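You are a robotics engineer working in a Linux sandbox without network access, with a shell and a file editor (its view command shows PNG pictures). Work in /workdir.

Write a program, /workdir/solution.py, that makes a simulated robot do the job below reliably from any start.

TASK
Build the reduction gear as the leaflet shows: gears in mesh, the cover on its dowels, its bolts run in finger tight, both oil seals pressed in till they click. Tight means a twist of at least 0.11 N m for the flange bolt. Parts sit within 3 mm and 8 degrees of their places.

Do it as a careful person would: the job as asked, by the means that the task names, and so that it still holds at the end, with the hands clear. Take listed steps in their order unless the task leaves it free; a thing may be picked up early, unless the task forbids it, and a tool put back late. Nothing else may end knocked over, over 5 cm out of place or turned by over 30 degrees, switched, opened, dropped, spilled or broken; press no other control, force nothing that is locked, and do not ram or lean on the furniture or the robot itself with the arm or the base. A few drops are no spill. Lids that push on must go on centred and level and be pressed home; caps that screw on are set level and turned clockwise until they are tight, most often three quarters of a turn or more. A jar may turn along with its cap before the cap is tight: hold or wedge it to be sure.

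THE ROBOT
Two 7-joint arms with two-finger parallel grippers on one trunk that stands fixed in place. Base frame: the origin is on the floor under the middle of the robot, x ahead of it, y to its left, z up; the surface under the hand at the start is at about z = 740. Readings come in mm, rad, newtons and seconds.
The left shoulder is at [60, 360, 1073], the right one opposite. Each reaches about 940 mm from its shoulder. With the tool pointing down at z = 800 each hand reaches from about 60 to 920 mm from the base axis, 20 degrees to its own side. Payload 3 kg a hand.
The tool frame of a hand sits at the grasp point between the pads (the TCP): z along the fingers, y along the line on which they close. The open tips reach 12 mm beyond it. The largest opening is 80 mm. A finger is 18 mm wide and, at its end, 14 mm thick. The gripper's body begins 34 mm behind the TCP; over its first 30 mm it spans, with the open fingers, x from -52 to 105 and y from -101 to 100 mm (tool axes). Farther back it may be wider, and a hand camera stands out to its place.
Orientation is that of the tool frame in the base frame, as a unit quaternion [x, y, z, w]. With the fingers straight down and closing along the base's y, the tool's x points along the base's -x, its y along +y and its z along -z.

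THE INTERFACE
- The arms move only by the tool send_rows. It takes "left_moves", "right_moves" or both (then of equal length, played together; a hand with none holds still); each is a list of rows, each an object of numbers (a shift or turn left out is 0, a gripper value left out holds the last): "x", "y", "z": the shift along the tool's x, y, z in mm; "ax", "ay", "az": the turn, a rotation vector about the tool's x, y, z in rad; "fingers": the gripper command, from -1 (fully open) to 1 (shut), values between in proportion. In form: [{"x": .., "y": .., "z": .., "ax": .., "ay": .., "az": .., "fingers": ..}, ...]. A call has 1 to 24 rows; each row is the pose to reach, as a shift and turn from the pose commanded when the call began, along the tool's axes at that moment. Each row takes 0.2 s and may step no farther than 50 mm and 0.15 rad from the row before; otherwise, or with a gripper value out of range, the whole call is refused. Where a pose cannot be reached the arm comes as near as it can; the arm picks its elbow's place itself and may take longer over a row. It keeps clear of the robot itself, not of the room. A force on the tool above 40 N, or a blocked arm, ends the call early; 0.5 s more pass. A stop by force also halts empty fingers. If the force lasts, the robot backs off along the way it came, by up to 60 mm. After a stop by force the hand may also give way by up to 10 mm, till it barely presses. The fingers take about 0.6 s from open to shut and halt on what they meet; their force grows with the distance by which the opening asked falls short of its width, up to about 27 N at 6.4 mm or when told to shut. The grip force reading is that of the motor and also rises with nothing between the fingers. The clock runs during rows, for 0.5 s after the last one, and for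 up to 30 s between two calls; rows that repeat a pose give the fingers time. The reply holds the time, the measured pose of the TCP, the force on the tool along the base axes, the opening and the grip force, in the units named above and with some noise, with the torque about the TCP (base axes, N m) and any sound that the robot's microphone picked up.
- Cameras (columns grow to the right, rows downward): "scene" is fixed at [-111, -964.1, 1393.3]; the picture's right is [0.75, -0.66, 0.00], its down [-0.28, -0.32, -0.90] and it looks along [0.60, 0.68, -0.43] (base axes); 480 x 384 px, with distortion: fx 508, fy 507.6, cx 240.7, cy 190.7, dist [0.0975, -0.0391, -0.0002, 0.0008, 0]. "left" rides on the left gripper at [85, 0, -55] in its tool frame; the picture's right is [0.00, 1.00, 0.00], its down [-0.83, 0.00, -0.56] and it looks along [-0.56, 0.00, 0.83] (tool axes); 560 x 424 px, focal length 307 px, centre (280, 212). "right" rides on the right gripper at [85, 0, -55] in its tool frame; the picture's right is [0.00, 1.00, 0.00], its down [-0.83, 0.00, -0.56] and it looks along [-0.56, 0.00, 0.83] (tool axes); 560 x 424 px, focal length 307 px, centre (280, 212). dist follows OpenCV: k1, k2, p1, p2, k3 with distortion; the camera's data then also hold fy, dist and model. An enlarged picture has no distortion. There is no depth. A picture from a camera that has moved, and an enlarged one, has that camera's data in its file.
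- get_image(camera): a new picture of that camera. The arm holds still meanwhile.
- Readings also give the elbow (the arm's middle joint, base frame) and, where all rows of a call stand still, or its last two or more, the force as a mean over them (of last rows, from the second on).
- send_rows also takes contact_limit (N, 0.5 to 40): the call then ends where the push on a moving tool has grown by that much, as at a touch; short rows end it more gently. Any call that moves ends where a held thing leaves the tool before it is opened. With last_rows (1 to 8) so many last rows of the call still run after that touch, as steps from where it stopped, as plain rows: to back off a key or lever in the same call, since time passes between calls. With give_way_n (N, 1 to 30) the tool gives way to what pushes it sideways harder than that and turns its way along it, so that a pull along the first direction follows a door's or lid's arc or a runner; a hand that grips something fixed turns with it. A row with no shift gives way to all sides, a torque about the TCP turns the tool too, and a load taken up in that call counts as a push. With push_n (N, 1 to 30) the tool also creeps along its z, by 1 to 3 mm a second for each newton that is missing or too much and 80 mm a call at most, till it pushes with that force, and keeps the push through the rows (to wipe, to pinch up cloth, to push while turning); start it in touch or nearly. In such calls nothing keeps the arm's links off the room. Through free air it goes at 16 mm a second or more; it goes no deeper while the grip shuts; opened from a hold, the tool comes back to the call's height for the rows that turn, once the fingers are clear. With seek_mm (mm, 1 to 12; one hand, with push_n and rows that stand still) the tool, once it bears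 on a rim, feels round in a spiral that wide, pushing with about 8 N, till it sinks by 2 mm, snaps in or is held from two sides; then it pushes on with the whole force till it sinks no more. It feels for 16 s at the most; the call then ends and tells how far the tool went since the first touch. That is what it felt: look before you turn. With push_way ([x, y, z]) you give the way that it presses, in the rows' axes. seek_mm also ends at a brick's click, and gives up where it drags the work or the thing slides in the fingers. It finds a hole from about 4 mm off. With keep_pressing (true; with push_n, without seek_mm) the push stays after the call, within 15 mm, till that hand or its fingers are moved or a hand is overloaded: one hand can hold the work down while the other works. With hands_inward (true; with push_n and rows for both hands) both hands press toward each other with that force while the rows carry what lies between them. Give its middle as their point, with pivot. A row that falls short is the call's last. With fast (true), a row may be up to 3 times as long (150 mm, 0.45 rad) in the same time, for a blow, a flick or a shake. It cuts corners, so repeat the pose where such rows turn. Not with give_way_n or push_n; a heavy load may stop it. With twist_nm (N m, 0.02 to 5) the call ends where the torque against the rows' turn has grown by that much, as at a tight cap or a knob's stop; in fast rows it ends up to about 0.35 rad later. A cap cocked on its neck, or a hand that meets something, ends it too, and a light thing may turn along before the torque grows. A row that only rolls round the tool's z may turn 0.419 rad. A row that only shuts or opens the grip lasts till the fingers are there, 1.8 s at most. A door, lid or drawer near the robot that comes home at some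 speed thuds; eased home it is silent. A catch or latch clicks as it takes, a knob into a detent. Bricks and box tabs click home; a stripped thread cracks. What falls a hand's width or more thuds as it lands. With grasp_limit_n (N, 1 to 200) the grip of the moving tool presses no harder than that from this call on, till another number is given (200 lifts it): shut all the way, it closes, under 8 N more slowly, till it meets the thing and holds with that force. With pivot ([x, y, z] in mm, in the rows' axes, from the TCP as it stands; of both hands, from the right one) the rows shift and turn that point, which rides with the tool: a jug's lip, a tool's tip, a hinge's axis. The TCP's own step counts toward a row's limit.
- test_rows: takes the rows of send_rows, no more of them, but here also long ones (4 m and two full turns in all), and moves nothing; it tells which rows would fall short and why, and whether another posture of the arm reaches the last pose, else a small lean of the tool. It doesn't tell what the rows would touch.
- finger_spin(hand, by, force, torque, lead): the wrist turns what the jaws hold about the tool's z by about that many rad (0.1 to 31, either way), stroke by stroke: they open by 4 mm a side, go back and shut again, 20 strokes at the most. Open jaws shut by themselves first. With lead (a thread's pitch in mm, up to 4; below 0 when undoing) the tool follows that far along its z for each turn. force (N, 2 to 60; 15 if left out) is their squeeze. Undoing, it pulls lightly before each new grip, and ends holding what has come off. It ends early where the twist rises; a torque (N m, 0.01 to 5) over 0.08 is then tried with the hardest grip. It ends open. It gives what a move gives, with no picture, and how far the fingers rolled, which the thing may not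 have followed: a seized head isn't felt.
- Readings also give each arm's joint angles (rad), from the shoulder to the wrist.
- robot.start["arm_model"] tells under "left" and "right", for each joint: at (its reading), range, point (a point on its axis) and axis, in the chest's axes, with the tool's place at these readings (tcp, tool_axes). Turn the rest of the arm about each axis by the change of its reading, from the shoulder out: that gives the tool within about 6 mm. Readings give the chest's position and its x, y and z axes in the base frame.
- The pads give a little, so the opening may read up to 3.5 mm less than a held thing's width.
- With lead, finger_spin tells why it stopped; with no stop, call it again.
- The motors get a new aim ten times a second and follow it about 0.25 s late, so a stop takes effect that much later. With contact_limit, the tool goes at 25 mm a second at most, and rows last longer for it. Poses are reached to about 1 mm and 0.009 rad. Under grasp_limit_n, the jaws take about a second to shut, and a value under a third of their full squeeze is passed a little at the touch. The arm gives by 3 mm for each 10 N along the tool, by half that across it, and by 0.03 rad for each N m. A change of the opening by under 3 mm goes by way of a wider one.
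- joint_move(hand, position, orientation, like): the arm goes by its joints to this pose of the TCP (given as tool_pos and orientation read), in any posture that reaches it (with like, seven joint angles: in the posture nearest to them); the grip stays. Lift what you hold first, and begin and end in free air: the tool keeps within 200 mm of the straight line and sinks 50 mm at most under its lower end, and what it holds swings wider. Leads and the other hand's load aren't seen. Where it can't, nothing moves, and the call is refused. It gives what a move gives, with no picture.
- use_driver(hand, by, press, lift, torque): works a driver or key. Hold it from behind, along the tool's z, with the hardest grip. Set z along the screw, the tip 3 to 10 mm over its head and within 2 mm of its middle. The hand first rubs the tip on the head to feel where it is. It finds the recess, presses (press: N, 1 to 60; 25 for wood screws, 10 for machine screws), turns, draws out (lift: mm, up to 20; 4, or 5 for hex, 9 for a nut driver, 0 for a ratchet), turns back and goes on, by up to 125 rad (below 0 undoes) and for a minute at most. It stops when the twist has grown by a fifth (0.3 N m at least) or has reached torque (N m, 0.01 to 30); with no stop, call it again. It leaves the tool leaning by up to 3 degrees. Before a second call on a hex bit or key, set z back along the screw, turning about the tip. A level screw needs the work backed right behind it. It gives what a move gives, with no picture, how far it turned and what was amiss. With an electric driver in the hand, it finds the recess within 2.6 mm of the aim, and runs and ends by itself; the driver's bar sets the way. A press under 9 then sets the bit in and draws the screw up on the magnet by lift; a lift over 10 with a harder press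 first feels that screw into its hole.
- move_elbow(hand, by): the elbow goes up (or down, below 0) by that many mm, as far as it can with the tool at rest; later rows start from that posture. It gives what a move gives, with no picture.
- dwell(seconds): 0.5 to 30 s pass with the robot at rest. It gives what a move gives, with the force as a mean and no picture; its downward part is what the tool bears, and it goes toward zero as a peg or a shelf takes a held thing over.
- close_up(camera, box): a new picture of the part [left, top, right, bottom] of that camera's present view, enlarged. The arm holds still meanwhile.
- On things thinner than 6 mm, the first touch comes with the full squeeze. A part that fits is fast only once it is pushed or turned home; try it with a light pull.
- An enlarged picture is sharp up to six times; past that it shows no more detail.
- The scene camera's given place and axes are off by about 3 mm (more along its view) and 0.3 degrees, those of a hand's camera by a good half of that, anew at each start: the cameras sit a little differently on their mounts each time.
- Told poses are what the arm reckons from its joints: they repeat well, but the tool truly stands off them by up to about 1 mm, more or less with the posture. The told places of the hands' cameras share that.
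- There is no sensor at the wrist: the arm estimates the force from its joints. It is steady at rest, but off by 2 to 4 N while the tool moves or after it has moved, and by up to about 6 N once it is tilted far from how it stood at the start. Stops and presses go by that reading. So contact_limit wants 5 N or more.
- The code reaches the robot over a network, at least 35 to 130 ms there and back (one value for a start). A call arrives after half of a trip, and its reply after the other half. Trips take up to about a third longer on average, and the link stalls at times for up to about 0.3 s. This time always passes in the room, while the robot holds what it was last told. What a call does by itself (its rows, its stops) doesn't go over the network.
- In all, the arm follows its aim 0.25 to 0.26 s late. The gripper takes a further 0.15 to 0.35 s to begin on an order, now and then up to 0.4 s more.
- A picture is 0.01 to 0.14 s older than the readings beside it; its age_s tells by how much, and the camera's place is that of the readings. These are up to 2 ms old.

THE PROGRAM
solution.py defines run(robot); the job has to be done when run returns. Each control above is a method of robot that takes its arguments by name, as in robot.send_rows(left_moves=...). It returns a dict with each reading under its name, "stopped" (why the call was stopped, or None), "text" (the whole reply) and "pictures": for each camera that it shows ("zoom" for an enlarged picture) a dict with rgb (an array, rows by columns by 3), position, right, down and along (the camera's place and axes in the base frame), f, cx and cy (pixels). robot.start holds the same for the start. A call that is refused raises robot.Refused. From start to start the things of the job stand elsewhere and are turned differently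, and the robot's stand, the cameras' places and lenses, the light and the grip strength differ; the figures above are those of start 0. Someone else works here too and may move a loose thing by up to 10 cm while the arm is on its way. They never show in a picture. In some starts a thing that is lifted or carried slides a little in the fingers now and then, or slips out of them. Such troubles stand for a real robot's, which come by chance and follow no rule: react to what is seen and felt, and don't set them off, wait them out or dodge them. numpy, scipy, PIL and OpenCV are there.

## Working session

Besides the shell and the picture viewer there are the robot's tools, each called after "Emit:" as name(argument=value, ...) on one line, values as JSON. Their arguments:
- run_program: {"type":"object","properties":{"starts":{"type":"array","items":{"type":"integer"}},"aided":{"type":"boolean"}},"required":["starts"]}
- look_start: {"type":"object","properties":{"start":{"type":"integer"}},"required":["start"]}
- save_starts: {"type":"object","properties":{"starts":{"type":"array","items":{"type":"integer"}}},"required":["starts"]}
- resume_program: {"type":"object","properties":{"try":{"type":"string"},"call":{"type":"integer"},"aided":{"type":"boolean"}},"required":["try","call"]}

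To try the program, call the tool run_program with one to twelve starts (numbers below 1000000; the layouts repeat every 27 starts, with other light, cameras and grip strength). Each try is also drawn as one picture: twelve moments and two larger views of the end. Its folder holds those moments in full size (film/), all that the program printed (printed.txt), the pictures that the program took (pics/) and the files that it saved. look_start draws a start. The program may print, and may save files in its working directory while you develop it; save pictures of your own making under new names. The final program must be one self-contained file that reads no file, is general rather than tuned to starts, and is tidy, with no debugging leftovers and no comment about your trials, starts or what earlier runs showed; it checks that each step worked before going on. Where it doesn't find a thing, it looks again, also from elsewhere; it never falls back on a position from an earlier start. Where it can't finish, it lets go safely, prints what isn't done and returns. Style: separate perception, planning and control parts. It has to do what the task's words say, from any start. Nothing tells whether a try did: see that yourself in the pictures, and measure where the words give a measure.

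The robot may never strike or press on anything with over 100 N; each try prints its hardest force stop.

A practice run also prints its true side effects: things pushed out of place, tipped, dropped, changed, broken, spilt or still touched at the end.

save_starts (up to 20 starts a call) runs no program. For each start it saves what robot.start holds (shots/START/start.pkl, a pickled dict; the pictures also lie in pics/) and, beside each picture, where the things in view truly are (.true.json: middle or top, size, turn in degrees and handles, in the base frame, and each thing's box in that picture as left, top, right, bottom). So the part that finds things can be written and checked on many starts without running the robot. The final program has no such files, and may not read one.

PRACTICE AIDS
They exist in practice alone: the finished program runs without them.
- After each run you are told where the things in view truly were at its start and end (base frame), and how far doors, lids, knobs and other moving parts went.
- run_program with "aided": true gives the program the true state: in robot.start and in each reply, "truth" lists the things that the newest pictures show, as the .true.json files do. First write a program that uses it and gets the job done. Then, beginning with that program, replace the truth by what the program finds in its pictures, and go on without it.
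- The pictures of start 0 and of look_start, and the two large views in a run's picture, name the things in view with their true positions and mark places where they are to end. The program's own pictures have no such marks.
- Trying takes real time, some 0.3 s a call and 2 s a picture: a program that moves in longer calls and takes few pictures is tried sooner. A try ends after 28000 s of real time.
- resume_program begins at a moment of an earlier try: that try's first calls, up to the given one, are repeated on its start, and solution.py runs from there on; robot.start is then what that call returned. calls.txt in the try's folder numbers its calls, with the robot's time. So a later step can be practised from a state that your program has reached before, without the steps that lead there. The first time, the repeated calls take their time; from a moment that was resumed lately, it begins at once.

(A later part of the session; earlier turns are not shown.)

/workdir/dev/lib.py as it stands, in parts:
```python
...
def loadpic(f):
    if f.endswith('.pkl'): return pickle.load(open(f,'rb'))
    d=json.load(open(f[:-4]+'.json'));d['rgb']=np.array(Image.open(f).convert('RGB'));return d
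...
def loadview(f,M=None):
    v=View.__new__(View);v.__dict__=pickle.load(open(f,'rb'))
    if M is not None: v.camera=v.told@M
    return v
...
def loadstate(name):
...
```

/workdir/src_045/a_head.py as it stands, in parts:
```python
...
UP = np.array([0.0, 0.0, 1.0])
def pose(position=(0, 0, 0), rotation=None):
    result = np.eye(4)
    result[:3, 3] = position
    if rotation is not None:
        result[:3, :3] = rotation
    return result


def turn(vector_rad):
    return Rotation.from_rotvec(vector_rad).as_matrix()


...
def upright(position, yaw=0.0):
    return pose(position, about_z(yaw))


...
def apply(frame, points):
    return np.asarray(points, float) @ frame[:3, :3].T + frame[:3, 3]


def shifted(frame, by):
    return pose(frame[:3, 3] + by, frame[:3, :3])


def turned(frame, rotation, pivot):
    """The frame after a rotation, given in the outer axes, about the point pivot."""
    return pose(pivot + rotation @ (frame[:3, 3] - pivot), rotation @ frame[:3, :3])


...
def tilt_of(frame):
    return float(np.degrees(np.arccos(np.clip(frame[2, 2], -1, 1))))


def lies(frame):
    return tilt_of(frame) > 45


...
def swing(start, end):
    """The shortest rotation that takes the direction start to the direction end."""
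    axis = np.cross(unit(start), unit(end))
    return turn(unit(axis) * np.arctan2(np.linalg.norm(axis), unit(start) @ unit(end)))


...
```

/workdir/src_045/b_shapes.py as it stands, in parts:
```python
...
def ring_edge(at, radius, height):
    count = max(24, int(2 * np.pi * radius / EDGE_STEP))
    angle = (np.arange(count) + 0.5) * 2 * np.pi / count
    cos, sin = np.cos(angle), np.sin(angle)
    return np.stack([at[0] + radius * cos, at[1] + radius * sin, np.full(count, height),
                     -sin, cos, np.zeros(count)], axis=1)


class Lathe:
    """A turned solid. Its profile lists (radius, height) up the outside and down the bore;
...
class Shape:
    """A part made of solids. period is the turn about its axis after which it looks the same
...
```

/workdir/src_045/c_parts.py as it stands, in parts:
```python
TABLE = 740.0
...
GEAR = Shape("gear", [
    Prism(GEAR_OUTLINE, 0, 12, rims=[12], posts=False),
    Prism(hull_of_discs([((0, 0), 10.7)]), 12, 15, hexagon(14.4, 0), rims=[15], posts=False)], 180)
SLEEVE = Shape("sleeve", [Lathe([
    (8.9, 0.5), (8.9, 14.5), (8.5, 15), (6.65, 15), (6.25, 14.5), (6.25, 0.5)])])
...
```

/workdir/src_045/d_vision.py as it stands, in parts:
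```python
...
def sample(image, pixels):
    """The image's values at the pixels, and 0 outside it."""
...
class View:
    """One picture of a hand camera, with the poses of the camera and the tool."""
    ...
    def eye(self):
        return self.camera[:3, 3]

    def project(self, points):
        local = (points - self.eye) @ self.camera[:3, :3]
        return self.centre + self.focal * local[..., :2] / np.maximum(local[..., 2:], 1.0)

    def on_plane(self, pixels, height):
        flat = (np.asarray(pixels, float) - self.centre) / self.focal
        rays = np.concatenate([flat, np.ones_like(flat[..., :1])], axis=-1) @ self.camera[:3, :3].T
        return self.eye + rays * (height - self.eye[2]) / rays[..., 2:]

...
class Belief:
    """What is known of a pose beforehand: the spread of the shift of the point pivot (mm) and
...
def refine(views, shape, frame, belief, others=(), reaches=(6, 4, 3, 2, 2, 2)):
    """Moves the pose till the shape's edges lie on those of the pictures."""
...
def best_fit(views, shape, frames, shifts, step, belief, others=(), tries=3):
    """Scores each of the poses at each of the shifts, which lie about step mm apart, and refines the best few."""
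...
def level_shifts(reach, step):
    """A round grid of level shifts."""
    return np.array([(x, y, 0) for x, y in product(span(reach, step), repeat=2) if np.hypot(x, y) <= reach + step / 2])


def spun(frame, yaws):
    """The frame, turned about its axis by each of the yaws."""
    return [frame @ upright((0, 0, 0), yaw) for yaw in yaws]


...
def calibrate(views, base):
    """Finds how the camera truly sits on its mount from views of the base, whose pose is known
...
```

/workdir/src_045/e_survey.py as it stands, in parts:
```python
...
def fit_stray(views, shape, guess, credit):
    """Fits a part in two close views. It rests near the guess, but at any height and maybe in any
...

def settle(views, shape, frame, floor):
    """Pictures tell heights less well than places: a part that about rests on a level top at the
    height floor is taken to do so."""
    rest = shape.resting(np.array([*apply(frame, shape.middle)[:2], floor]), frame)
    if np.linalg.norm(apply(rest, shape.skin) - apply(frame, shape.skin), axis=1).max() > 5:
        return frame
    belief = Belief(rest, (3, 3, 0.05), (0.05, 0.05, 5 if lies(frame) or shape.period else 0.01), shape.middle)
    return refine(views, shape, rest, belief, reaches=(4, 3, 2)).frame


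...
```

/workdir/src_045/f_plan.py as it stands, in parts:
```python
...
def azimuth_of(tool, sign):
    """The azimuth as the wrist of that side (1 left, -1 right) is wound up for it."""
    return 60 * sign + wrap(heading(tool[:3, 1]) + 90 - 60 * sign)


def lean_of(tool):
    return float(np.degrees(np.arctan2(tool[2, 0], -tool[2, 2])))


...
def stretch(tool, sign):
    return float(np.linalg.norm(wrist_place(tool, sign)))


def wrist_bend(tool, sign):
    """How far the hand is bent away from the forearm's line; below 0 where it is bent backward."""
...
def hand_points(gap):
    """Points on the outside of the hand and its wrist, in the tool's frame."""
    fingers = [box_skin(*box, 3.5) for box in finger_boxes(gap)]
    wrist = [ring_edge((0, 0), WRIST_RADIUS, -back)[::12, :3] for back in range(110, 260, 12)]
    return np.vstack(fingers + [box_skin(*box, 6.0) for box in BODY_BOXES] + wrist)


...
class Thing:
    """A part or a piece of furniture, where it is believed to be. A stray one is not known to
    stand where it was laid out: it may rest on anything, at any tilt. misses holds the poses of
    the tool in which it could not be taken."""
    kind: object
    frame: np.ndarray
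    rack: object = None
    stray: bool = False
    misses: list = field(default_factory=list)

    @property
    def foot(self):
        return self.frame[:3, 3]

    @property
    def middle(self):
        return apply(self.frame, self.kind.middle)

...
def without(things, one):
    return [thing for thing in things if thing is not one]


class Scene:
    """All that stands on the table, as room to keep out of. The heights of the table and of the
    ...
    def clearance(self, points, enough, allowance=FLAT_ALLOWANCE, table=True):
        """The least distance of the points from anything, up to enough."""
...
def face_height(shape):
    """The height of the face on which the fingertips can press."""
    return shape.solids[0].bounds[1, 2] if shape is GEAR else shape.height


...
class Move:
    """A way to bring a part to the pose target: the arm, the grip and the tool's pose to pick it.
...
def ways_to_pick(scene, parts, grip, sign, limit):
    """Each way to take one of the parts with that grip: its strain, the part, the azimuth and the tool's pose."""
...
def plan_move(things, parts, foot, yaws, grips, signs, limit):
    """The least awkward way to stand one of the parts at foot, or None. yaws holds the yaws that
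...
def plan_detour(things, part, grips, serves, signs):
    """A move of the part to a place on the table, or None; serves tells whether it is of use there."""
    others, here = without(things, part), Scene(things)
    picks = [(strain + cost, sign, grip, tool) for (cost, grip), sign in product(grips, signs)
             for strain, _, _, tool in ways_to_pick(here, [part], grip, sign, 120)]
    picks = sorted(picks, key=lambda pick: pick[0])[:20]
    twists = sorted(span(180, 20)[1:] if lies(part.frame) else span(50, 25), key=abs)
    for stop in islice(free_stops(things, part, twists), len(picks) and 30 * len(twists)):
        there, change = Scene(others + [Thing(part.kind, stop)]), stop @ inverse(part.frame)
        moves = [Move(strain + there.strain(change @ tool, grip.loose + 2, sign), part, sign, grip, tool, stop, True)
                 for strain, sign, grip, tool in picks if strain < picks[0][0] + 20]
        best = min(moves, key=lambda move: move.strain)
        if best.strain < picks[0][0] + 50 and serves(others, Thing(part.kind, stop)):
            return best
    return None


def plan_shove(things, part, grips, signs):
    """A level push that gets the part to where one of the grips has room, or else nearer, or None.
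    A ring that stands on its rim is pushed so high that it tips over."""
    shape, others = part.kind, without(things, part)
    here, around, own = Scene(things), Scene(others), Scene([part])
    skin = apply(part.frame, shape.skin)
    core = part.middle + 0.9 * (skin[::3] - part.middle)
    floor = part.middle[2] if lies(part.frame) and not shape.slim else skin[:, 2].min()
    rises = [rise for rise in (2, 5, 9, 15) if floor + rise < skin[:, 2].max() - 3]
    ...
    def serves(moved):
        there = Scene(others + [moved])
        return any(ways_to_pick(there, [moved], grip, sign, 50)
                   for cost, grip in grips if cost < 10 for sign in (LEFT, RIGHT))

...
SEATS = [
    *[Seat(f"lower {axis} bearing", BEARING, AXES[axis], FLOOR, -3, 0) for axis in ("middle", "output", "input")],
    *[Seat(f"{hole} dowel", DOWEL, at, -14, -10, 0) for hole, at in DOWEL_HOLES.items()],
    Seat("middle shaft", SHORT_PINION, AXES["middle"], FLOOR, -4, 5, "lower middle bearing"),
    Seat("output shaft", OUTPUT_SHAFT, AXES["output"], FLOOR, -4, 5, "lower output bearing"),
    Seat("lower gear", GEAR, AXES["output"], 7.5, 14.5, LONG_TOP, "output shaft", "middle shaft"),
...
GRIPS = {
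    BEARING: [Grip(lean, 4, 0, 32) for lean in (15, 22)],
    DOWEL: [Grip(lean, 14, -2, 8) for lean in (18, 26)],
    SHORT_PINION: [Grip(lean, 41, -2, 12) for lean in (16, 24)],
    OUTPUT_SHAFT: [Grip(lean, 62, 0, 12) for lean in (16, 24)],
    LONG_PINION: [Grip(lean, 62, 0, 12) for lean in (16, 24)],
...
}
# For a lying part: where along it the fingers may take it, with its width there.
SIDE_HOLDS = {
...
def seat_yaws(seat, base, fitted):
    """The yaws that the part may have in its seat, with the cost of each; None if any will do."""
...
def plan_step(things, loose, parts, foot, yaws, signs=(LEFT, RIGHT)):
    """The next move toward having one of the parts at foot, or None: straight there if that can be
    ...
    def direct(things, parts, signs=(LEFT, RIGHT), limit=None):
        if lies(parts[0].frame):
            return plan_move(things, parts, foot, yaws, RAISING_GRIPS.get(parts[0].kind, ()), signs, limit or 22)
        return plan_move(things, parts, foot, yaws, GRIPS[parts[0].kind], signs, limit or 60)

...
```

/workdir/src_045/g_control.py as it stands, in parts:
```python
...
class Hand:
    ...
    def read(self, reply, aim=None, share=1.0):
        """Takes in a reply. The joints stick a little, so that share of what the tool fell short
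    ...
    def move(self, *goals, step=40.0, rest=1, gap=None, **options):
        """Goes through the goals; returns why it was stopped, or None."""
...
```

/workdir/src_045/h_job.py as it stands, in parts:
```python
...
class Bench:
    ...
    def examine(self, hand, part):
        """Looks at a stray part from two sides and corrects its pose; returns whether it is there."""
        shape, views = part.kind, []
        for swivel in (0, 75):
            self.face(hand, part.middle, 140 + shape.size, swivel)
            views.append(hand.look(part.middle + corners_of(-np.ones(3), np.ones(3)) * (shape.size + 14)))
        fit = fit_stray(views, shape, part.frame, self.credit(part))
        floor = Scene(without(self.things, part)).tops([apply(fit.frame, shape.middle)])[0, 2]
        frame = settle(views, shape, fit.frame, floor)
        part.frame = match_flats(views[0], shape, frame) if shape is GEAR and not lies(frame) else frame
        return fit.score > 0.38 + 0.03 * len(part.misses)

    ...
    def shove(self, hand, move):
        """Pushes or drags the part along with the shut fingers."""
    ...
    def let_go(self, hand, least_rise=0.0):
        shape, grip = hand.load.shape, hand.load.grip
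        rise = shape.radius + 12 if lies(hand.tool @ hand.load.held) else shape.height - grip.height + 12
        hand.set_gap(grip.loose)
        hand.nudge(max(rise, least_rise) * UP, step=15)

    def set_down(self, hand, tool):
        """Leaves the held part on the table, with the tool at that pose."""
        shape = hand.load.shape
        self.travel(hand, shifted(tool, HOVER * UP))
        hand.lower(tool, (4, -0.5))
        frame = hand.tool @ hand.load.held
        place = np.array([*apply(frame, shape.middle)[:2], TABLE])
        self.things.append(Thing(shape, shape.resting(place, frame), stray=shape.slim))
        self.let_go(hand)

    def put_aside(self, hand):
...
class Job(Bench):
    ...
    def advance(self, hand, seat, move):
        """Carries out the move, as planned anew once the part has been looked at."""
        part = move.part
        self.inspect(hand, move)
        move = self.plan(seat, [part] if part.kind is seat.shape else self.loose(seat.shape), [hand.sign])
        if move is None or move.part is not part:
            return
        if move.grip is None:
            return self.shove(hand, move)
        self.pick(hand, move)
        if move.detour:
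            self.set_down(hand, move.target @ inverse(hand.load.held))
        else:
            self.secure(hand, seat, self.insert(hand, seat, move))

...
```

```bash
cd /workdir; sed -n 1,100p src/d_vision.py | sed -n 18,100p; cat > dev/t_hub.py <<'EOF'
exec(open('/workdir/dev/lib.py').read())
import re
HUB = Shape("hub", [Lathe([(0, 12), (10.7, 12, 0), (10.7, 15), (0, 15)])])
def test(views, frame):
    f = refine(views, HUB, frame, Belief(frame, (0.4,) * 3, (0.3,) * 3), reaches=(3, 2))
    r = []
    for v in views:
        g = v.rgb.astype(np.float32).mean(axis=2)
        a = np.median(sample(g, v.project(apply(frame, ring_edge((0, 0), 9.5, 15)[:, :3]))))
        b = np.median(sample(g, v.project(apply(frame, ring_edge((0, 0), 15, 12)[:, :3]))))
        r.append(a / b)
    return f.score, np.array(r)
for log in sorted(glob.glob('/workdir/runs/0[34]*/log.txt')):
    L = open(log).read().split('\n'); d = os.path.dirname(log)
    for i, l in enumerate(L):
        m = re.match(r'\s+(v\d+_\d+) stray gear (\S+)', l)
        if m and os.path.exists(f'{d}/{m[1]}a.pkl'):
            mid = np.array([float(x) for x in re.findall(r'-?\d+\.\d*', L[i - 1])])
            views = [loadview(f'{d}/{m[1]}a.pkl'), loadview(f'{d}/{m[1]}.pkl')]
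            R = swing(UP, mid[3:]); g = pose(mid[:3] - R @ GEAR.middle, R)
            fit = best_fit(views, GEAR, spun(g, range(0, 14, 2)), level_shifts(0, 1), 0.5, Belief(g, (1,) * 3, (2, 2, 50)))
            print(d[-11:], m[1], round(fit.score, 2), fit.frame[:3, 3], round(tilt_of(fit.frame)), *test(views, fit.frame))
d = '/workdir/runs/045_start112/pics'
close = [View(loadpic(f'{d}/{n:03d}_zoom.png'), np.eye(4), 80) for n in (16, 19, 21, 24, 26)]
M, base = calibrate(close, upright((790, 0, 764), 0)); print(M[:3, 3], base[:3, 3])
for a, b, at in ((242, 244, None), (291, 293, None), (296, 298, None), (334, 337, 1), (378, 380, 1), (469, 471, 1)):
    views = [View(loadpic(f'{d}/{n:03d}_zoom.png'), M, 80) for n in (a, b)]
    g = pose(apply(base, (0, 0, 25.5))) if at else pose(views[0].on_plane(views[0].size / 2, 748) - 8 * UP)
    fit = fit_stray(views, GEAR, g, lambda f: 1.0)
    print(a, round(fit.score, 2), fit.frame[:3, 3], round(tilt_of(fit.frame)), *test(views, fit.frame))
EOF
python dev/t_hub.py
```

```text
    values = cv2.remap(image, rows, None, cv2.INTER_LINEAR, borderValue=0)
    return values.reshape(-1, *image.shape[2:])[:count].reshape(pixels.shape[:-1] + image.shape[2:])


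def ramp(values, low, high):
    return np.clip((values - low) / (high - low), 0, 1)


def saturate(squared_slope, contrast=EDGE_CONTRAST):
    return squared_slope / (squared_slope + contrast ** 2)


def sheen(warmth):
    """The table's own warmth at each pixel: it grows smoothly toward the reflection of a lamp."""
    small = cv2.resize(warmth, None, fx=0.25, fy=0.25, interpolation=cv2.INTER_AREA)
    ground = np.zeros_like(small)
    for _ in range(8):
        bare = cv2.erode((small < ground + 0.05).astype(np.float32), np.ones((3, 3)))
        ground = cv2.GaussianBlur(small * bare, (0, 0), 6) / (cv2.GaussianBlur(bare, (0, 0), 6) + 0.003)
    return cv2.resize(ground, warmth.shape[::-1])


class View:
    """One picture of a hand camera, with the poses of the camera and the tool."""

    def __init__(self, picture, correction=np.eye(4), gap=80.0):
        axes = np.array([picture["right"], picture["down"], picture["along"]], float).T
        self.told = pose(picture["position"], Rotation.from_matrix(axes).as_matrix())
        self.tool = self.told @ inverse(CAMERA_MOUNT)
        self.camera = self.told @ correction
        self.gap = gap
        self.rgb = np.asarray(picture["rgb"])
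        self.focal = float(picture["f"])
        self.centre = np.array([picture["cx"], picture["cy"]]) - 0.5
        self.size = np.array(self.rgb.shape[1::-1])
        self._slopes, self._maps = {}, {}

    @property
    def eye(self):
        return self.camera[:3, 3]

    def project(self, points):
        local = (points - self.eye) @ self.camera[:3, :3]
        return self.centre + self.focal * local[..., :2] / np.maximum(local[..., 2:], 1.0)

    def on_plane(self, pixels, height):
        flat = (np.asarray(pixels, float) - self.centre) / self.focal
        rays = np.concatenate([flat, np.ones_like(flat[..., :1])], axis=-1) @ self.camera[:3, :3].T
        return self.eye + rays * (height - self.eye[2]) / rays[..., 2:]

    def scale(self, point):
        """Pixels per mm at the point."""
        return self.focal / max((point - self.eye) @ self.camera[:3, 2], 1.0)

    def contains(self, pixels, border=4):
        return np.all((pixels > border) & (pixels < self.size - 1 - border), axis=-1)

    @cached_property
    def tones(self):
        """How surely each pixel has each tone. Hues count from the table's, which shade leaves alone."""
        red, green, blue = np.moveaxis(np.log(cv2.GaussianBlur(self.rgb.astype(np.float32), (0, 0), 0.7) + 5), -1, 0)
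        warmth, tint = red - blue, green - (red + blue) / 2
        bare = warmth < np.percentile(warmth, 10) + 0.08
        warmth, tint = warmth - np.median(warmth[bare]), tint - np.median(tint[bare])
        thing, warm = ramp(warmth - sheen(warmth), 0.05, 0.11), ramp(warmth, 0.58, 0.66)
        return {"table": 1 - thing, "thing": thing, "grey": thing * (1 - ramp(warmth, 0.36, 0.44)),
                "cream": ramp(warmth, 0.29, 0.35) * (1 - warm), "copper": warm * ramp(tint, -0.1, -0.06),
                "brass": ramp(warmth, 0.4, 0.52) * ramp(tint, 0.01, 0.05), "red": warm * ramp(-tint, 0.04, 0.08)}

    @cached_property
    def free_pixels(self):
        """A mask of the pixels that the open fingers leave free."""
        mask = np.ones(self.rgb.shape[:2], np.float32)
        for low, high in finger_boxes(self.gap, 1.5):
            corners = self.project(apply(self.tool, corners_of(low, high)))
            cv2.fillConvexPoly(mask, cv2.convexHull(np.round(corners).astype(np.int32)), 0)
        return mask

    def covers(self, point, radius):
        """Whether a thing of that radius at the point would show whole."""
        return bool(sample(self.free_pixels, self.project(point + ring_edge((0, 0), radius, 0)[::5, :3])).min() > 0.99)

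    def changes(self, before):
033_start41 v0272_38 0.64 [861.3  453.98 739.83] 0 0.9066970810616245 [1.94 1.87]
033_start41 v0276_39 0.62 [861.34 453.86 739.61] 0 0.9128292966746996 [1.93 1.87]
033_start42 v0218_30 0.59 [618.91 512.57 740.25] 0 0.8714781346883523 [1.7  1.89]
033_start42 v0222_31 0.65 [618.8  512.89 740.62] 0 0.9341673323622158 [1.75 1.86]
035_start57 v0261_37 0.8 [675.06 297.72 740.25] 0 0.8876052526992688 [1.88 1.96]
035_start57 v0265_39 0.77 [675.01 297.62 739.83] 0 0.8738729652685623 [1.88 1.95]
035_start57 v0301_45 0.7 [787.75 379.8  739.88] 0 0.8825979364264106 [2.01 2.03]
035_start57 v0305_47 0.66 [787.6  379.86 739.86] 0 0.8464440459140311 [2.05 2.07]
035_start58 v0259_34 0.67 [848.8  271.42 748.58] 19 0.896696681118759 [2.15 2.07]
035_start58 v0263_35 0.64 [848.74 271.26 747.88] 18 0.9169467714957953 [2.17 2.1 ]
035_start58 v0334_42 0.51 [908.03 251.67 742.77] 0 0.00853119364480396 [0.99 1.  ]
035_start58 v0338_44 0.51 [908.12 251.67 742.49] 0 0.0073194978357734985 [1.   1.01]
035_start58 v0374_50 0.6 [790.31   0.05 789.9 ] 0 0.05194217138334167 [0.94 1.06]
035_start58 v0378_51 0.59 [790.26  -0.07 789.57] 0 0.06234272453899618 [0.94 1.06]
035_start58 v0415_56 0.59 [789.25  -0.18 789.1 ] 1 0.05238410998877588 [0.95 1.06]
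035_start58 v0419_57 0.6 [789.67   0.36 790.26] 0 0.05144723056429327 [0.94 1.08]
035_start59 v0273_39 0.72 [680.11 238.89 739.95] 0 0.9481474491684804 [1.9  1.79]
035_start59 v0277_41 0.74 [680.15 239.15 740.31] 0 0.9256831556226897 [1.87 1.78]
035_start59 v0313_47 0.68 [964.19 399.73 740.29] 0 0.9095122028488662 [1.99 2.05]
035_start60 v0245_37 0.69 [874.04 477.17 740.28] 0 0.9194457147527816 [2.02 2.  ]
035_start60 v0249_39 0.68 [873.93 476.97 740.3 ] 0 0.9134692065908473 [2.01 2.01]
035_start60 v0294_45 0.68 [653.66 319.8  740.23] 0 0.9085814958123137 [1.8  1.76]
035_start60 v0298_47 0.69 [653.82 319.71 740.24] 0 0.9073932296863118 [1.83 1.75]
035_start61 v0255_35 0.69 [691.7  418.48 740.11] 0 0.8709133962939709 [1.89 1.93]
035_start61 v0259_37 0.69 [691.83 418.51 740.26] 0 0.877583113819346 [1.91 1.92]
035_start61 v0302_43 0.55 [834.1  286.15 748.88] 18 0.02843248245036136 [0.94 0.99]
035_start61 v0306_44 0.54 [833.97 286.16 748.31] 18 0.03718842628408735 [0.94 0.99]
035_start61 v0342_49 0.59 [789.04   0.79 790.27] 0 0.06298201591608919 [0.88 1.06]
035_start61 v0346_50 0.59 [788.94   0.66 790.13] 0 0.07912193211533455 [0.88 1.04]
035_start61 v0382_55 0.59 [789.06   0.67 790.09] 0 0.07168165426596557 [0.86 1.04]
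035_start61 v0386_56 0.5 [788.85   0.71 790.76] 0 0.08182269679873481 [0.87 1.04]
035_start62 v0246_37 0.73 [716.74 292.34 740.49] 0 0.914114814421224 [1.9  1.95]
035_start62 v0250_39 0.71 [716.73 292.14 740.03] 0 0.9317376205767707 [1.92 1.94]
035_start62 v0292_45 0.65 [823.9  202.59 754.1 ] 0 0.9101708810843624 [2.05 1.88]
035_start62 v0296_47 0.64 [824.19 202.5  754.84] 0 0.8907004694842753 [2.01 1.83]
036_start59 v0313_1 0.66 [963.93 399.58 740.52] 0 0.9018670747175905 [1.78 1.84]
036_start59 v0317_3 0.67 [963.81 399.98 740.51] 0 0.9023763943250551 [1.79 1.87]
036_start59 v0326_5 0.2 [946.   411.06 745.78] 10 0.19606092552806104 [1.08 1.17]
036_start59 v0342_6 0.64 [949.48 407.96 740.25] 0 0.9205344732262161 [1.79 1.83]
036_start59 v0346_8 0.66 [949.25 408.06 740.78] 0 0.8977243162922325 [1.79 1.85]
036_start59 v0355_10 0.59 [912.67 382.01 740.52] 0 0.8519521779079787 [1.8  1.79]
037_start70 v0261_40 0.57 [645.91 452.73 739.12] 1 0.9528495358745508 [1.84 2.  ]
037_start70 v0265_42 0.55 [646.   452.82 739.4 ] 1 0.9162267037542168 [1.83 1.98]
040_start81 v0269_36 0.64 [859.85 431.89 739.83] 1 0.9563303348803531 [2.08 2.  ]
040_start81 v0273_38 0.63 [860.02 431.74 739.88] 0 0.9457234320528763 [2.05 1.97]
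040_start83 v0220_30 0.72 [684.44 398.21 740.22] 0 0.9145183353575109 [1.9  1.93]
040_start83 v0224_32 0.72 [684.2  398.25 740.36] 0 0.9135592503718161 [1.88 1.96]
040_start89 v0211_30 0.68 [685.04 335.37 740.11] 1 0.9596791830474563 [1.73 1.66]
040_start89 v0215_32 0.65 [685.03 335.41 739.61] 1 0.9375376560472427 [1.74 1.78]
043_start97 v0264_34 0.59 [634.6  422.09 739.16] 1 0.9606913040256911 [1.77 1.88]
043_start97 v0268_36 0.59 [634.79 422.14 739.33] 1 0.957062313642085 [1.81 1.9 ]
[-1.45 -0.31 -1.56] [789.8    0.46 763.95]
242 0.62 [874.95 443.94 739.4 ] 0 0.940420750154431 [2.02 1.92]
291 0.54 [771.59 198.3  743.18] 0 0.017642622010273744 [0.96 1.  ]
296 0.55 [771.93 198.26 743.17] 0 0.014398372859534167 [0.95 1.01]
334 0.6 [789.75   0.05 789.32] 1 0.09309537393639525 [0.91 0.98]
378 0.61 [789.13   0.41 789.7 ] 0 0.09898899684005931 [0.92 0.98]
469 0.6 [789.5    0.45 789.81] 1 0.0826092182894984 [0.92 0.99]
```

```bash
cd /workdir; cat dev/ed.py; python - <<'EOF'
def sub(p, a, b):
    s = open(p).read(); assert s.count(a) == 1, (p, a, s.count(a)); open(p, 'w').write(s.replace(a, b))
sub('src/c_parts.py', '''SLEEVE = Shape("sleeve"''', '''HUB = Shape("hub of the gear", [Lathe([(0, 12), (10.7, 12, 0), (10.7, 15), (0, 15)])])
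HUB_HEIGHT = 3.0
SLEEVE = Shape("sleeve"''')
sub('src/e_survey.py', '''def settle(views, shape, frame, floor):''', '''def is_upturned(views, shape, frame):
    """A gear's teeth look the same from both sides, so one that shows no hub lies on it."""
    belief = Belief(frame, (0.4,) * 3, (0.3,) * 3)
    return shape is GEAR and not lies(frame) and refine(views, HUB, frame, belief, reaches=(3, 2)).score < 0.4


def settle(views, shape, frame, floor):''')
sub('src/f_plan.py', '''    stand where it was laid out: it may rest on anything, at any tilt. misses holds the poses of
    the tool in which it could not be taken."""''', '''    stand where it was laid out: it may rest on anything, at any tilt. An upturned gear has the frame
    of an upright one with the same teeth. misses holds the poses of the tool in which it could not be taken."""''')
sub('src/f_plan.py', '''    stray: bool = False
    misses''', '''    stray: bool = False
    upturned: bool = False
    misses''')
sub('src/f_plan.py', '''        if best.strain < picks[0][0] + 50 and serves(others, Thing(part.kind, stop)):''',
 '''        if best.strain < picks[0][0] + 50 and serves(others, Thing(part.kind, stop, upturned=part.upturned)):''')
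sub('src/f_plan.py', '''def plan_shove(things, part, grips, signs):''', '''def turnover_tools(gear, pick):
    """For an upturned gear that is picked at that pose, the poses of the tool that stand it on its
    rim, take it anew and lower, and tip it nearly onto its foot."""
    half = face_height(GEAR) / 2
    core, regrip = apply(gear.frame, half * UP), shifted(pick, -5 * UP)

    def tipped(tool, angle, slant):
        rise = GEAR.radius * np.sin(np.radians(slant)) + half * np.cos(np.radians(slant))
        return shifted(turned(tool, turn(-np.radians(angle) * pick[:3, 1]), core), (TABLE + rise - core[2]) * UP)

    return tipped(pick, 90, 90), tipped(regrip, 0, 90), tipped(regrip, 80, 10)


def plan_turnover(things, gear, grip, signs, limit):
    """A way to turn an upturned gear over where it lies, or None."""
    if tilt_of(gear.frame) > 3 or gear.foot[2] > TABLE + 2 * HUB_HEIGHT:
        return None
    here, around = Scene(things), Scene(without(things, gear))
    moves = [Move(max(strain, *(around.strain(tool, grip.opening, sign) for tool in turnover_tools(gear, pick))),
                  gear, sign, grip, pick, gear.frame)
             for sign in signs for strain, _, _, pick in ways_to_pick(here, [gear], grip, sign, limit)]
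    return min((move for move in moves if move.strain < limit), key=lambda move: move.strain, default=None)


def plan_shove(things, part, grips, signs):''')
sub('src/f_plan.py', '''# For a lying part: where along''', '''TURNING_GRIP = replace(GRIPS[GEAR][0], lean=55, height=1, ahead=7, spare=16)
# For a lying part: where along''')
sub('src/f_plan.py', '''        if lies(parts[0].frame):
            return plan_move(''', '''        if parts[0].upturned:
            return plan_turnover(things, parts[0], TURNING_GRIP, signs, min(limit or 22, 40))
        if lies(parts[0].frame):
            return plan_move(''')
sub('src/h_job.py', '''        frame = settle(views, shape, fit.frame, floor)
''', '''        part.upturned = is_upturned(views, shape, fit.frame)
        frame = settle(views, shape, fit.frame, floor + HUB_HEIGHT * part.upturned)
''')
sub('src/h_job.py', '''stray=shape.slim))
        self.let_go(hand)
''', '''stray=shape.slim or shape is GEAR))
        self.let_go(hand)

    def turn_over(self, hand, move):
        """Stands an upturned gear on its rim, takes it anew and lays it on its foot."""
        on_rim, regrip, on_foot = turnover_tools(move.part, move.pick)
        self.pick(hand, move)
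        hand.load.held = hand.load.held @ pose(face_height(GEAR) * UP, turn((np.pi, 0, 0)))
        self.set_down(hand, on_rim)
        self.pick(hand, replace(move, part=self.things[-1], pick=regrip))
        self.set_down(hand, on_foot)
''')
sub('src/h_job.py', '''            return self.shove(hand, move)
''', '''            return self.shove(hand, move)
        if part.upturned and not move.detour:
            return self.turn_over(hand, move)
''')
EOF
grep -n "Thing(" src/*.py | grep -v "stray=\|class" | cut -c1-150; ls runs/035_start58/*.state runs/035_start61/*.state; grep -n "STATE\|search0" runs/035_start58/log.txt runs/035_start61/log.txt | cut -c1-150
cat > dev/t_turn.py <<'EOF'
exec(open('/workdir/dev/lib.py').read())
import time
st = loadstate('043_start97/s08'); things = st['things']
gear = next(t for t in things if t.kind is GEAR and t not in st['fitted'].values()); things = without(things, gear)
seat = SEATS[8]; rng = np.random.default_rng(1)
for k in range(14):
    while True:
        f = upright((rng.uniform(570, 960), rng.uniform(-200, 520), TABLE + 3), rng.uniform(0, 360))
        if Scene(things).clearance(apply(f, GEAR.skin), 3, 0, table=False) >= 1: break
    g = Thing(GEAR, f, stray=True, upturned=True); t = time.time(); T = things + [g]
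    loose = [x for x in T if isinstance(x.kind, Shape) and x.rack is None and x not in st['fitted'].values()]
    m = plan_step(T, loose, [g], apply(st['base'], (*seat.at, seat.release)), seat_yaws(seat, st['base'], st['fitted']))
    print(f[:2, 3].round(), round(time.time() - t), 's', None if m is None else (m.sign, round(m.strain, 1), m.part.kind.name, 'shove' if m.grip is None else 'detour' if m.detour else 'turn', m.target[:2, 3].round(), round(azimuth_of(m.pick, m.sign))))
    if m is not None and m.grip is TURNING_GRIP:
        print('     ', [(round(lean_of(x)), round(apply(x, hand_points(60))[:, 2].min() - TABLE, 1), round(stretch(x, m.sign)), round(wrist_bend(x, m.sign))) for x in (m.pick, *turnover_tools(g, m.pick))])
EOF
python dev/t_turn.py
```

```text
def sub(f,a,b,n=1):
    f='/workdir/src/'+f if '/' not in f else f
    s=open(f).read(); assert a in s,(f,a); open(f,'w').write(s.replace(a,b,n))
def between(f,a,b,new):
    f='/workdir/src/'+f if '/' not in f else f
    s=open(f).read(); i=s.index(a); j=s.index(b,i+1) if b else len(s); open(f,'w').write(s[:i]+new+s[j:])
src/f_plan.py:316:        there = Scene([thing for thing in things if [thing] != parts] + [Thing(parts[0].kind, end)])
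src/f_plan.py:346:        there, change = Scene(others + [Thing(part.kind, stop)]), stop @ inverse(part.frame)
src/f_plan.py:350:        if best.strain < picks[0][0] + 50 and serves(others, Thing(part.kind, stop, upturned=part.upturned)):
src/f_plan.py:406:        moved = Thing(shape, shifted(part.frame, steps[-1]))
src/h_job.py:157:        self.things = [Thing(MOUNT, self.base), Thing(FIXTURE, self.base @ pose((0, -5, -BASE_HEIGHT)))]
src/h_job.py:162:            self.things.append(Thing(LEAFLET, leaflet))
src/h_job.py:175:                parts = [Thing(shape, frame @ pose((0, y, RACK_FLOOR)), rack) for shape, y in rack.slots]
src/h_job.py:176:                self.things.append(Thing(rack, frame))
src/h_job.py:340:        stops = free_stops(self.things, Thing(load.shape, hand.tool @ load.held), (0, 30, -30))
src/h_job.py:471:        self.fitted[seat.name] = Thing(seat.shape, upright(apply(self.base, (*seat.at, seat.home)), yaw))
runs/035_start58/s00.state
runs/035_start58/s01.state
runs/035_start58/s02.state
runs/035_start58/s03.state
runs/035_start58/s04.state
runs/035_start58/s05.state
runs/035_start58/s06.state
runs/035_start58/s07.state
runs/035_start58/s08.state
runs/035_start58/s09.state
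runs/035_start58/s11.state
runs/035_start58/s15.state
runs/035_start58/s16.state
runs/035_start58/s17.state
runs/035_start58/s18.state
runs/035_start58/s19.state
runs/035_start58/s20.state
runs/035_start58/search0108.state
runs/035_start58/search0255.state
runs/035_start58/search0289.state
runs/035_start58/search0330.state
runs/035_start58/search0370.state
runs/035_start58/search0411.state
runs/035_start58/search0485.state
runs/035_start58/search0531.state
runs/035_start58/search0618.state
runs/035_start58/search0667.state
runs/035_start58/search0733.state
runs/035_start58/search0797.state
runs/035_start58/search0845.state
runs/035_start58/search0895.state
runs/035_start61/fail17.state
runs/035_start61/s00.state
runs/035_start61/s01.state
runs/035_start61/s02.state
runs/035_start61/s03.state
runs/035_start61/s04.state
runs/035_start61/s05.state
runs/035_start61/s06.state
runs/035_start61/s07.state
runs/035_start61/s08.state
runs/035_start61/s09.state
runs/035_start61/s11.state
runs/035_start61/s15.state
runs/035_start61/s16.state
runs/035_start61/s17.state
runs/035_start61/s19.state
runs/035_start61/s20.state
runs/035_start61/search0115.state
runs/035_start61/search0251.state
runs/035_start61/search0298.state
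runs/035_start61/search0338.state
runs/035_start61/search0378.state
runs/035_start61/search0450.state
runs/035_start61/search0497.state
runs/035_start61/search0535.state
runs/035_start61/search0589.state
runs/035_start61/search0640.state
runs/035_start61/search0706.state
runs/035_start61/search0745.state
runs/035_start61/search0795.state
runs/035_start58/log.txt:5:STATE s00 call 45 t 82.2 wall 92
runs/035_start58/log.txt:17:STATE s01 call 67 t 112.8 wall 124
runs/035_start58/log.txt:29:STATE s02 call 88 t 139.2 wall 162
runs/035_start58/log.txt:39:  search0108 left guesses 3 1 s [641.  98. 745.] | [641. 112. 745.] | [645. 114. 745.]
runs/035_start58/log.txt:58:STATE s03 call 142 t 216.9 wall 266
runs/035_start58/log.txt:70:STATE s04 call 165 t 250.0 wall 311
runs/035_start58/log.txt:85:STATE s05 call 194 t 288.0 wall 354
runs/035_start58/log.txt:97:STATE s06 call 215 t 316.7 wall 383
runs/035_start58/log.txt:109:STATE s07 call 235 t 342.3 wall 408
runs/035_start58/log.txt:119:  search0255 left guesses 2 2 s [853. 274. 748.] | [853. 268. 748.]
runs/035_start58/log.txt:135:  search0289 left guesses 0 1 s 
runs/035_start58/log.txt:146:STATE s08 call 310 t 472.0 wall 550
runs/035_start58/log.txt:156:  search0330 left guesses 3 1 s [907. 252. 748.] | [907. 248. 748.] | [813. 320. 762.]
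runs/035_start58/log.txt:178:  search0370 left guesses 1 1 s [809.  10. 771.]
runs/035_start58/log.txt:198:  search0411 left guesses 1 4 s [809.  10. 771.]
runs/035_start58/log.txt:216:STATE s09 call 443 t 785.6 wall 1256
runs/035_start58/log.txt:228:STATE s11 call 463 t 812.1 wall 1287
runs/035_start58/log.txt:240:  search0485 right guesses 5 2 s [ 847. -208.  776.] | [ 833. -128.  776.] | [ 831. -190.  776.] | [ 803. -208.  776.] | 
runs/035_start58/log.txt:254:STATE s15 call 511 t 911.6 wall 1428
runs/035_start58/log.txt:265:  search0531 right guesses 6 3 s [ 709. -158.  749.] | [767. -44. 825.] | [ 707. -154.  749.] | [ 711. -164.  749.] | [ 7
runs/035_start58/log.txt:303:STATE s16 call 598 t 1123.6 wall 1809
runs/035_start58/log.txt:313:  search0618 right guesses 4 3 s [ 659. -112.  749.] | [ 665. -106.  749.] | [ 685. -108.  749.] | [ 679. -112.  749.]
runs/035_start58/log.txt:341:  search0667 left guesses 2 2 s [647. -98. 749.] | [ 631. -116.  749.]
runs/035_start58/log.txt:367:STATE s17 call 712 t 1504.4 wall 2527
runs/035_start58/log.txt:378:  search0733 right guesses 4 3 s [ 729. -126.  749.] | [ 729. -120.  759.] | [ 729. -126.  749.] | [ 731. -116.  759.]
runs/035_start58/log.txt:409:  search0797 right guesses 3 1 s [ 715. -252.  783.] | [ 711. -300.  783.] | [831.  30. 825.]
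runs/035_start58/log.txt:423:STATE s18 call 824 t 1825.7 wall 3022
runs/035_start58/log.txt:434:  search0845 right guesses 3 1 s [ 689. -230.  745.] | [ 689. -220.  745.] | [ 681. -226.  745.]
runs/035_start58/log.txt:453:STATE s19 call 875 t 1913.1 wall 3110
runs/035_start58/log.txt:464:  search0895 right guesses 5 1 s [ 657. -234.  745.] | [ 653. -234.  745.] | [ 653. -236.  745.] | [781. -42. 835.] | [ 6
runs/035_start58/log.txt:483:STATE s20 call 926 t 2000.7 wall 3189
runs/035_start61/log.txt:5:STATE s00 call 45 t 79.0 wall 86
runs/035_start61/log.txt:17:STATE s01 call 67 t 107.8 wall 120
runs/035_start61/log.txt:29:STATE s02 call 89 t 138.5 wall 163
runs/035_start61/log.txt:42:  search0115 left guesses 3 1 s [757.  84. 756.] | [761.  86. 756.] | [761.  88. 756.]
runs/035_start61/log.txt:56:STATE s03 call 142 t 221.1 wall 277
runs/035_start61/log.txt:68:STATE s04 call 165 t 253.6 wall 319
runs/035_start61/log.txt:80:STATE s05 call 188 t 285.9 wall 355
runs/035_start61/log.txt:92:STATE s06 call 209 t 312.1 wall 383
runs/035_start61/log.txt:104:STATE s07 call 229 t 336.1 wall 408
runs/035_start61/log.txt:116:  search0251 left guesses 2 1 s [691. 408. 748.] | [693. 408. 748.]
runs/035_start61/log.txt:132:STATE s08 call 278 t 423.7 wall 490
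runs/035_start61/log.txt:142:  search0298 left guesses 4 1 s [831. 290. 748.] | [829. 284. 748.] | [821. 284. 748.] | [821. 288. 748.]
runs/035_start61/log.txt:162:  search0338 left guesses 2 5 s [809.   6. 772.] | [775.   6. 777.]
runs/035_start61/log.txt:182:  search0378 left guesses 1 3 s [809.   6. 772.]
runs/035_start61/log.txt:200:STATE s09 call 409 t 725.4 wall 1088
runs/035_start61/log.txt:212:STATE s11 call 429 t 749.6 wall 1110
runs/035_start61/log.txt:224:  search0450 right guesses 4 4 s [ 869. -204.  776.] | [ 851. -184.  776.] | [ 807. -198.  776.] | [ 791. -234.  810.]
runs/035_start61/log.txt:240:STATE s15 call 477 t 839.0 wall 1237
runs/035_start61/log.txt:251:  search0497 right guesses 6 2 s [763. -24. 825.] | [ 835. -246.  749.] | [ 821. -226.  749.] | [ 831. -238.  749.] | [ 8
runs/035_start61/log.txt:272:  search0535 right guesses 5 2 s [763. -24. 825.] | [ 843. -240.  749.] | [ 837. -230.  749.] | [ 841. -230.  749.] | [ 8
runs/035_start61/log.txt:300:  search0589 left guesses 1 2 s [789. -90. 825.]
runs/035_start61/log.txt:316:STATE s16 call 620 t 1355.8 wall 2289
runs/035_start61/log.txt:327:  search0640 right guesses 5 2 s [ 709. -146.  761.] | [ 707. -136.  749.] | [ 709. -136.  749.] | [ 725. -142.  749.] | 
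runs/035_start61/log.txt:354:STATE s17 call 686 t 1557.8 wall 2665
runs/035_start61/log.txt:364:  search0706 right guesses 3 1 s [ 903. -146.  749.] | [ 899. -140.  749.] | [ 901. -144.  749.]
runs/035_start61/log.txt:379:STATE fail17 call 725 t 1697.2 wall 2894
runs/035_start61/log.txt:390:  search0745 right guesses 2 1 s [ 665. -398.  745.] | [ 663. -400.  745.]
runs/035_start61/log.txt:409:STATE s19 call 775 t 1776.6 wall 2979
runs/035_start61/log.txt:420:  search0795 right guesses 4 1 s [719. -40. 756.] | [721. -40. 756.] | [723. -42. 756.] | [781. -34. 836.]
runs/035_start61/log.txt:439:STATE s20 call 826 t 1866.8 wall 3078
[770. 484.] 0 s (1.0, 2.0, 'gear', 'turn', array([770., 484.]), 80)
      [(55, np.float64(4.0), 622, 57), (-35, np.float64(4.1), 698, 78), (55, np.float64(17.8), 618, 57), (-25, np.float64(3.7), 679, 65)]
[940.  25.] 16 s None
[699. 368.] 0 s (1.0, 1.4, 'gear', 'turn', array([699., 368.]), 68)
      [(55, np.float64(4.0), 540, 54), (-35, np.float64(4.1), 624, 66), (55, np.float64(17.8), 535, 54), (-25, np.float64(3.7), 603, 54)]
[649. -11.] 0 s (1.0, np.float64(20.5), 'gear', 'turn', array([649., -11.]), 76)
      [(55, np.float64(4.0), 711, 93), (-35, np.float64(4.1), 594, 43), (55, np.float64(17.8), 708, 93), (-25, np.float64(3.7), 600, 38)]
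[873. 241.] 1 s (1.0, 24.5, 'gear', 'detour', array([745., 405.]), -16)
[585. 181.] 0 s (1.0, 1.0, 'gear', 'turn', array([585., 181.]), 41)
      [(55, np.float64(4.0), 448, 53), (-35, np.float64(4.1), 557, 61), (55, np.float64(17.8), 442, 53), (-25, np.float64(3.7), 531, 48)]
[628. 390.] 0 s (1.0, 2.9, 'gear', 'turn', array([628., 390.]), 94)
      [(55, np.float64(4.0), 541, 65), (-35, np.float64(4.1), 508, 46), (55, np.float64(17.8), 537, 65), (-25, np.float64(3.7), 501, 36)]
[ 645. -141.] 4 s (-1.0, 25.3, 'gear', 'detour', array([ 610., -180.]), -38)
[906. 431.] 1 s (1.0, 50.0, 'gear', 'detour', array([745., 405.]), 45)
[ 677. -195.] 5 s (-1.0, 28.2, 'gear', 'detour', array([ 610., -225.]), -17)
[851. 402.] 1 s (1.0, 25.6, 'gear', 'detour', array([745., 405.]), 46)
[654. 260.] 0 s (1.0, 2.0, 'gear', 'turn', array([654., 260.]), 68)
      [(55, np.float64(4.0), 535, 59), (-35, np.float64(4.1), 567, 56), (55, np.float64(17.8), 531, 59), (-25, np.float64(3.7), 552, 45)]
[946. -92.] 18 s None
[919. 104.] 1 s (1.0, 30.5, 'gear', 'shove', array([891., 140.]), -17)
```

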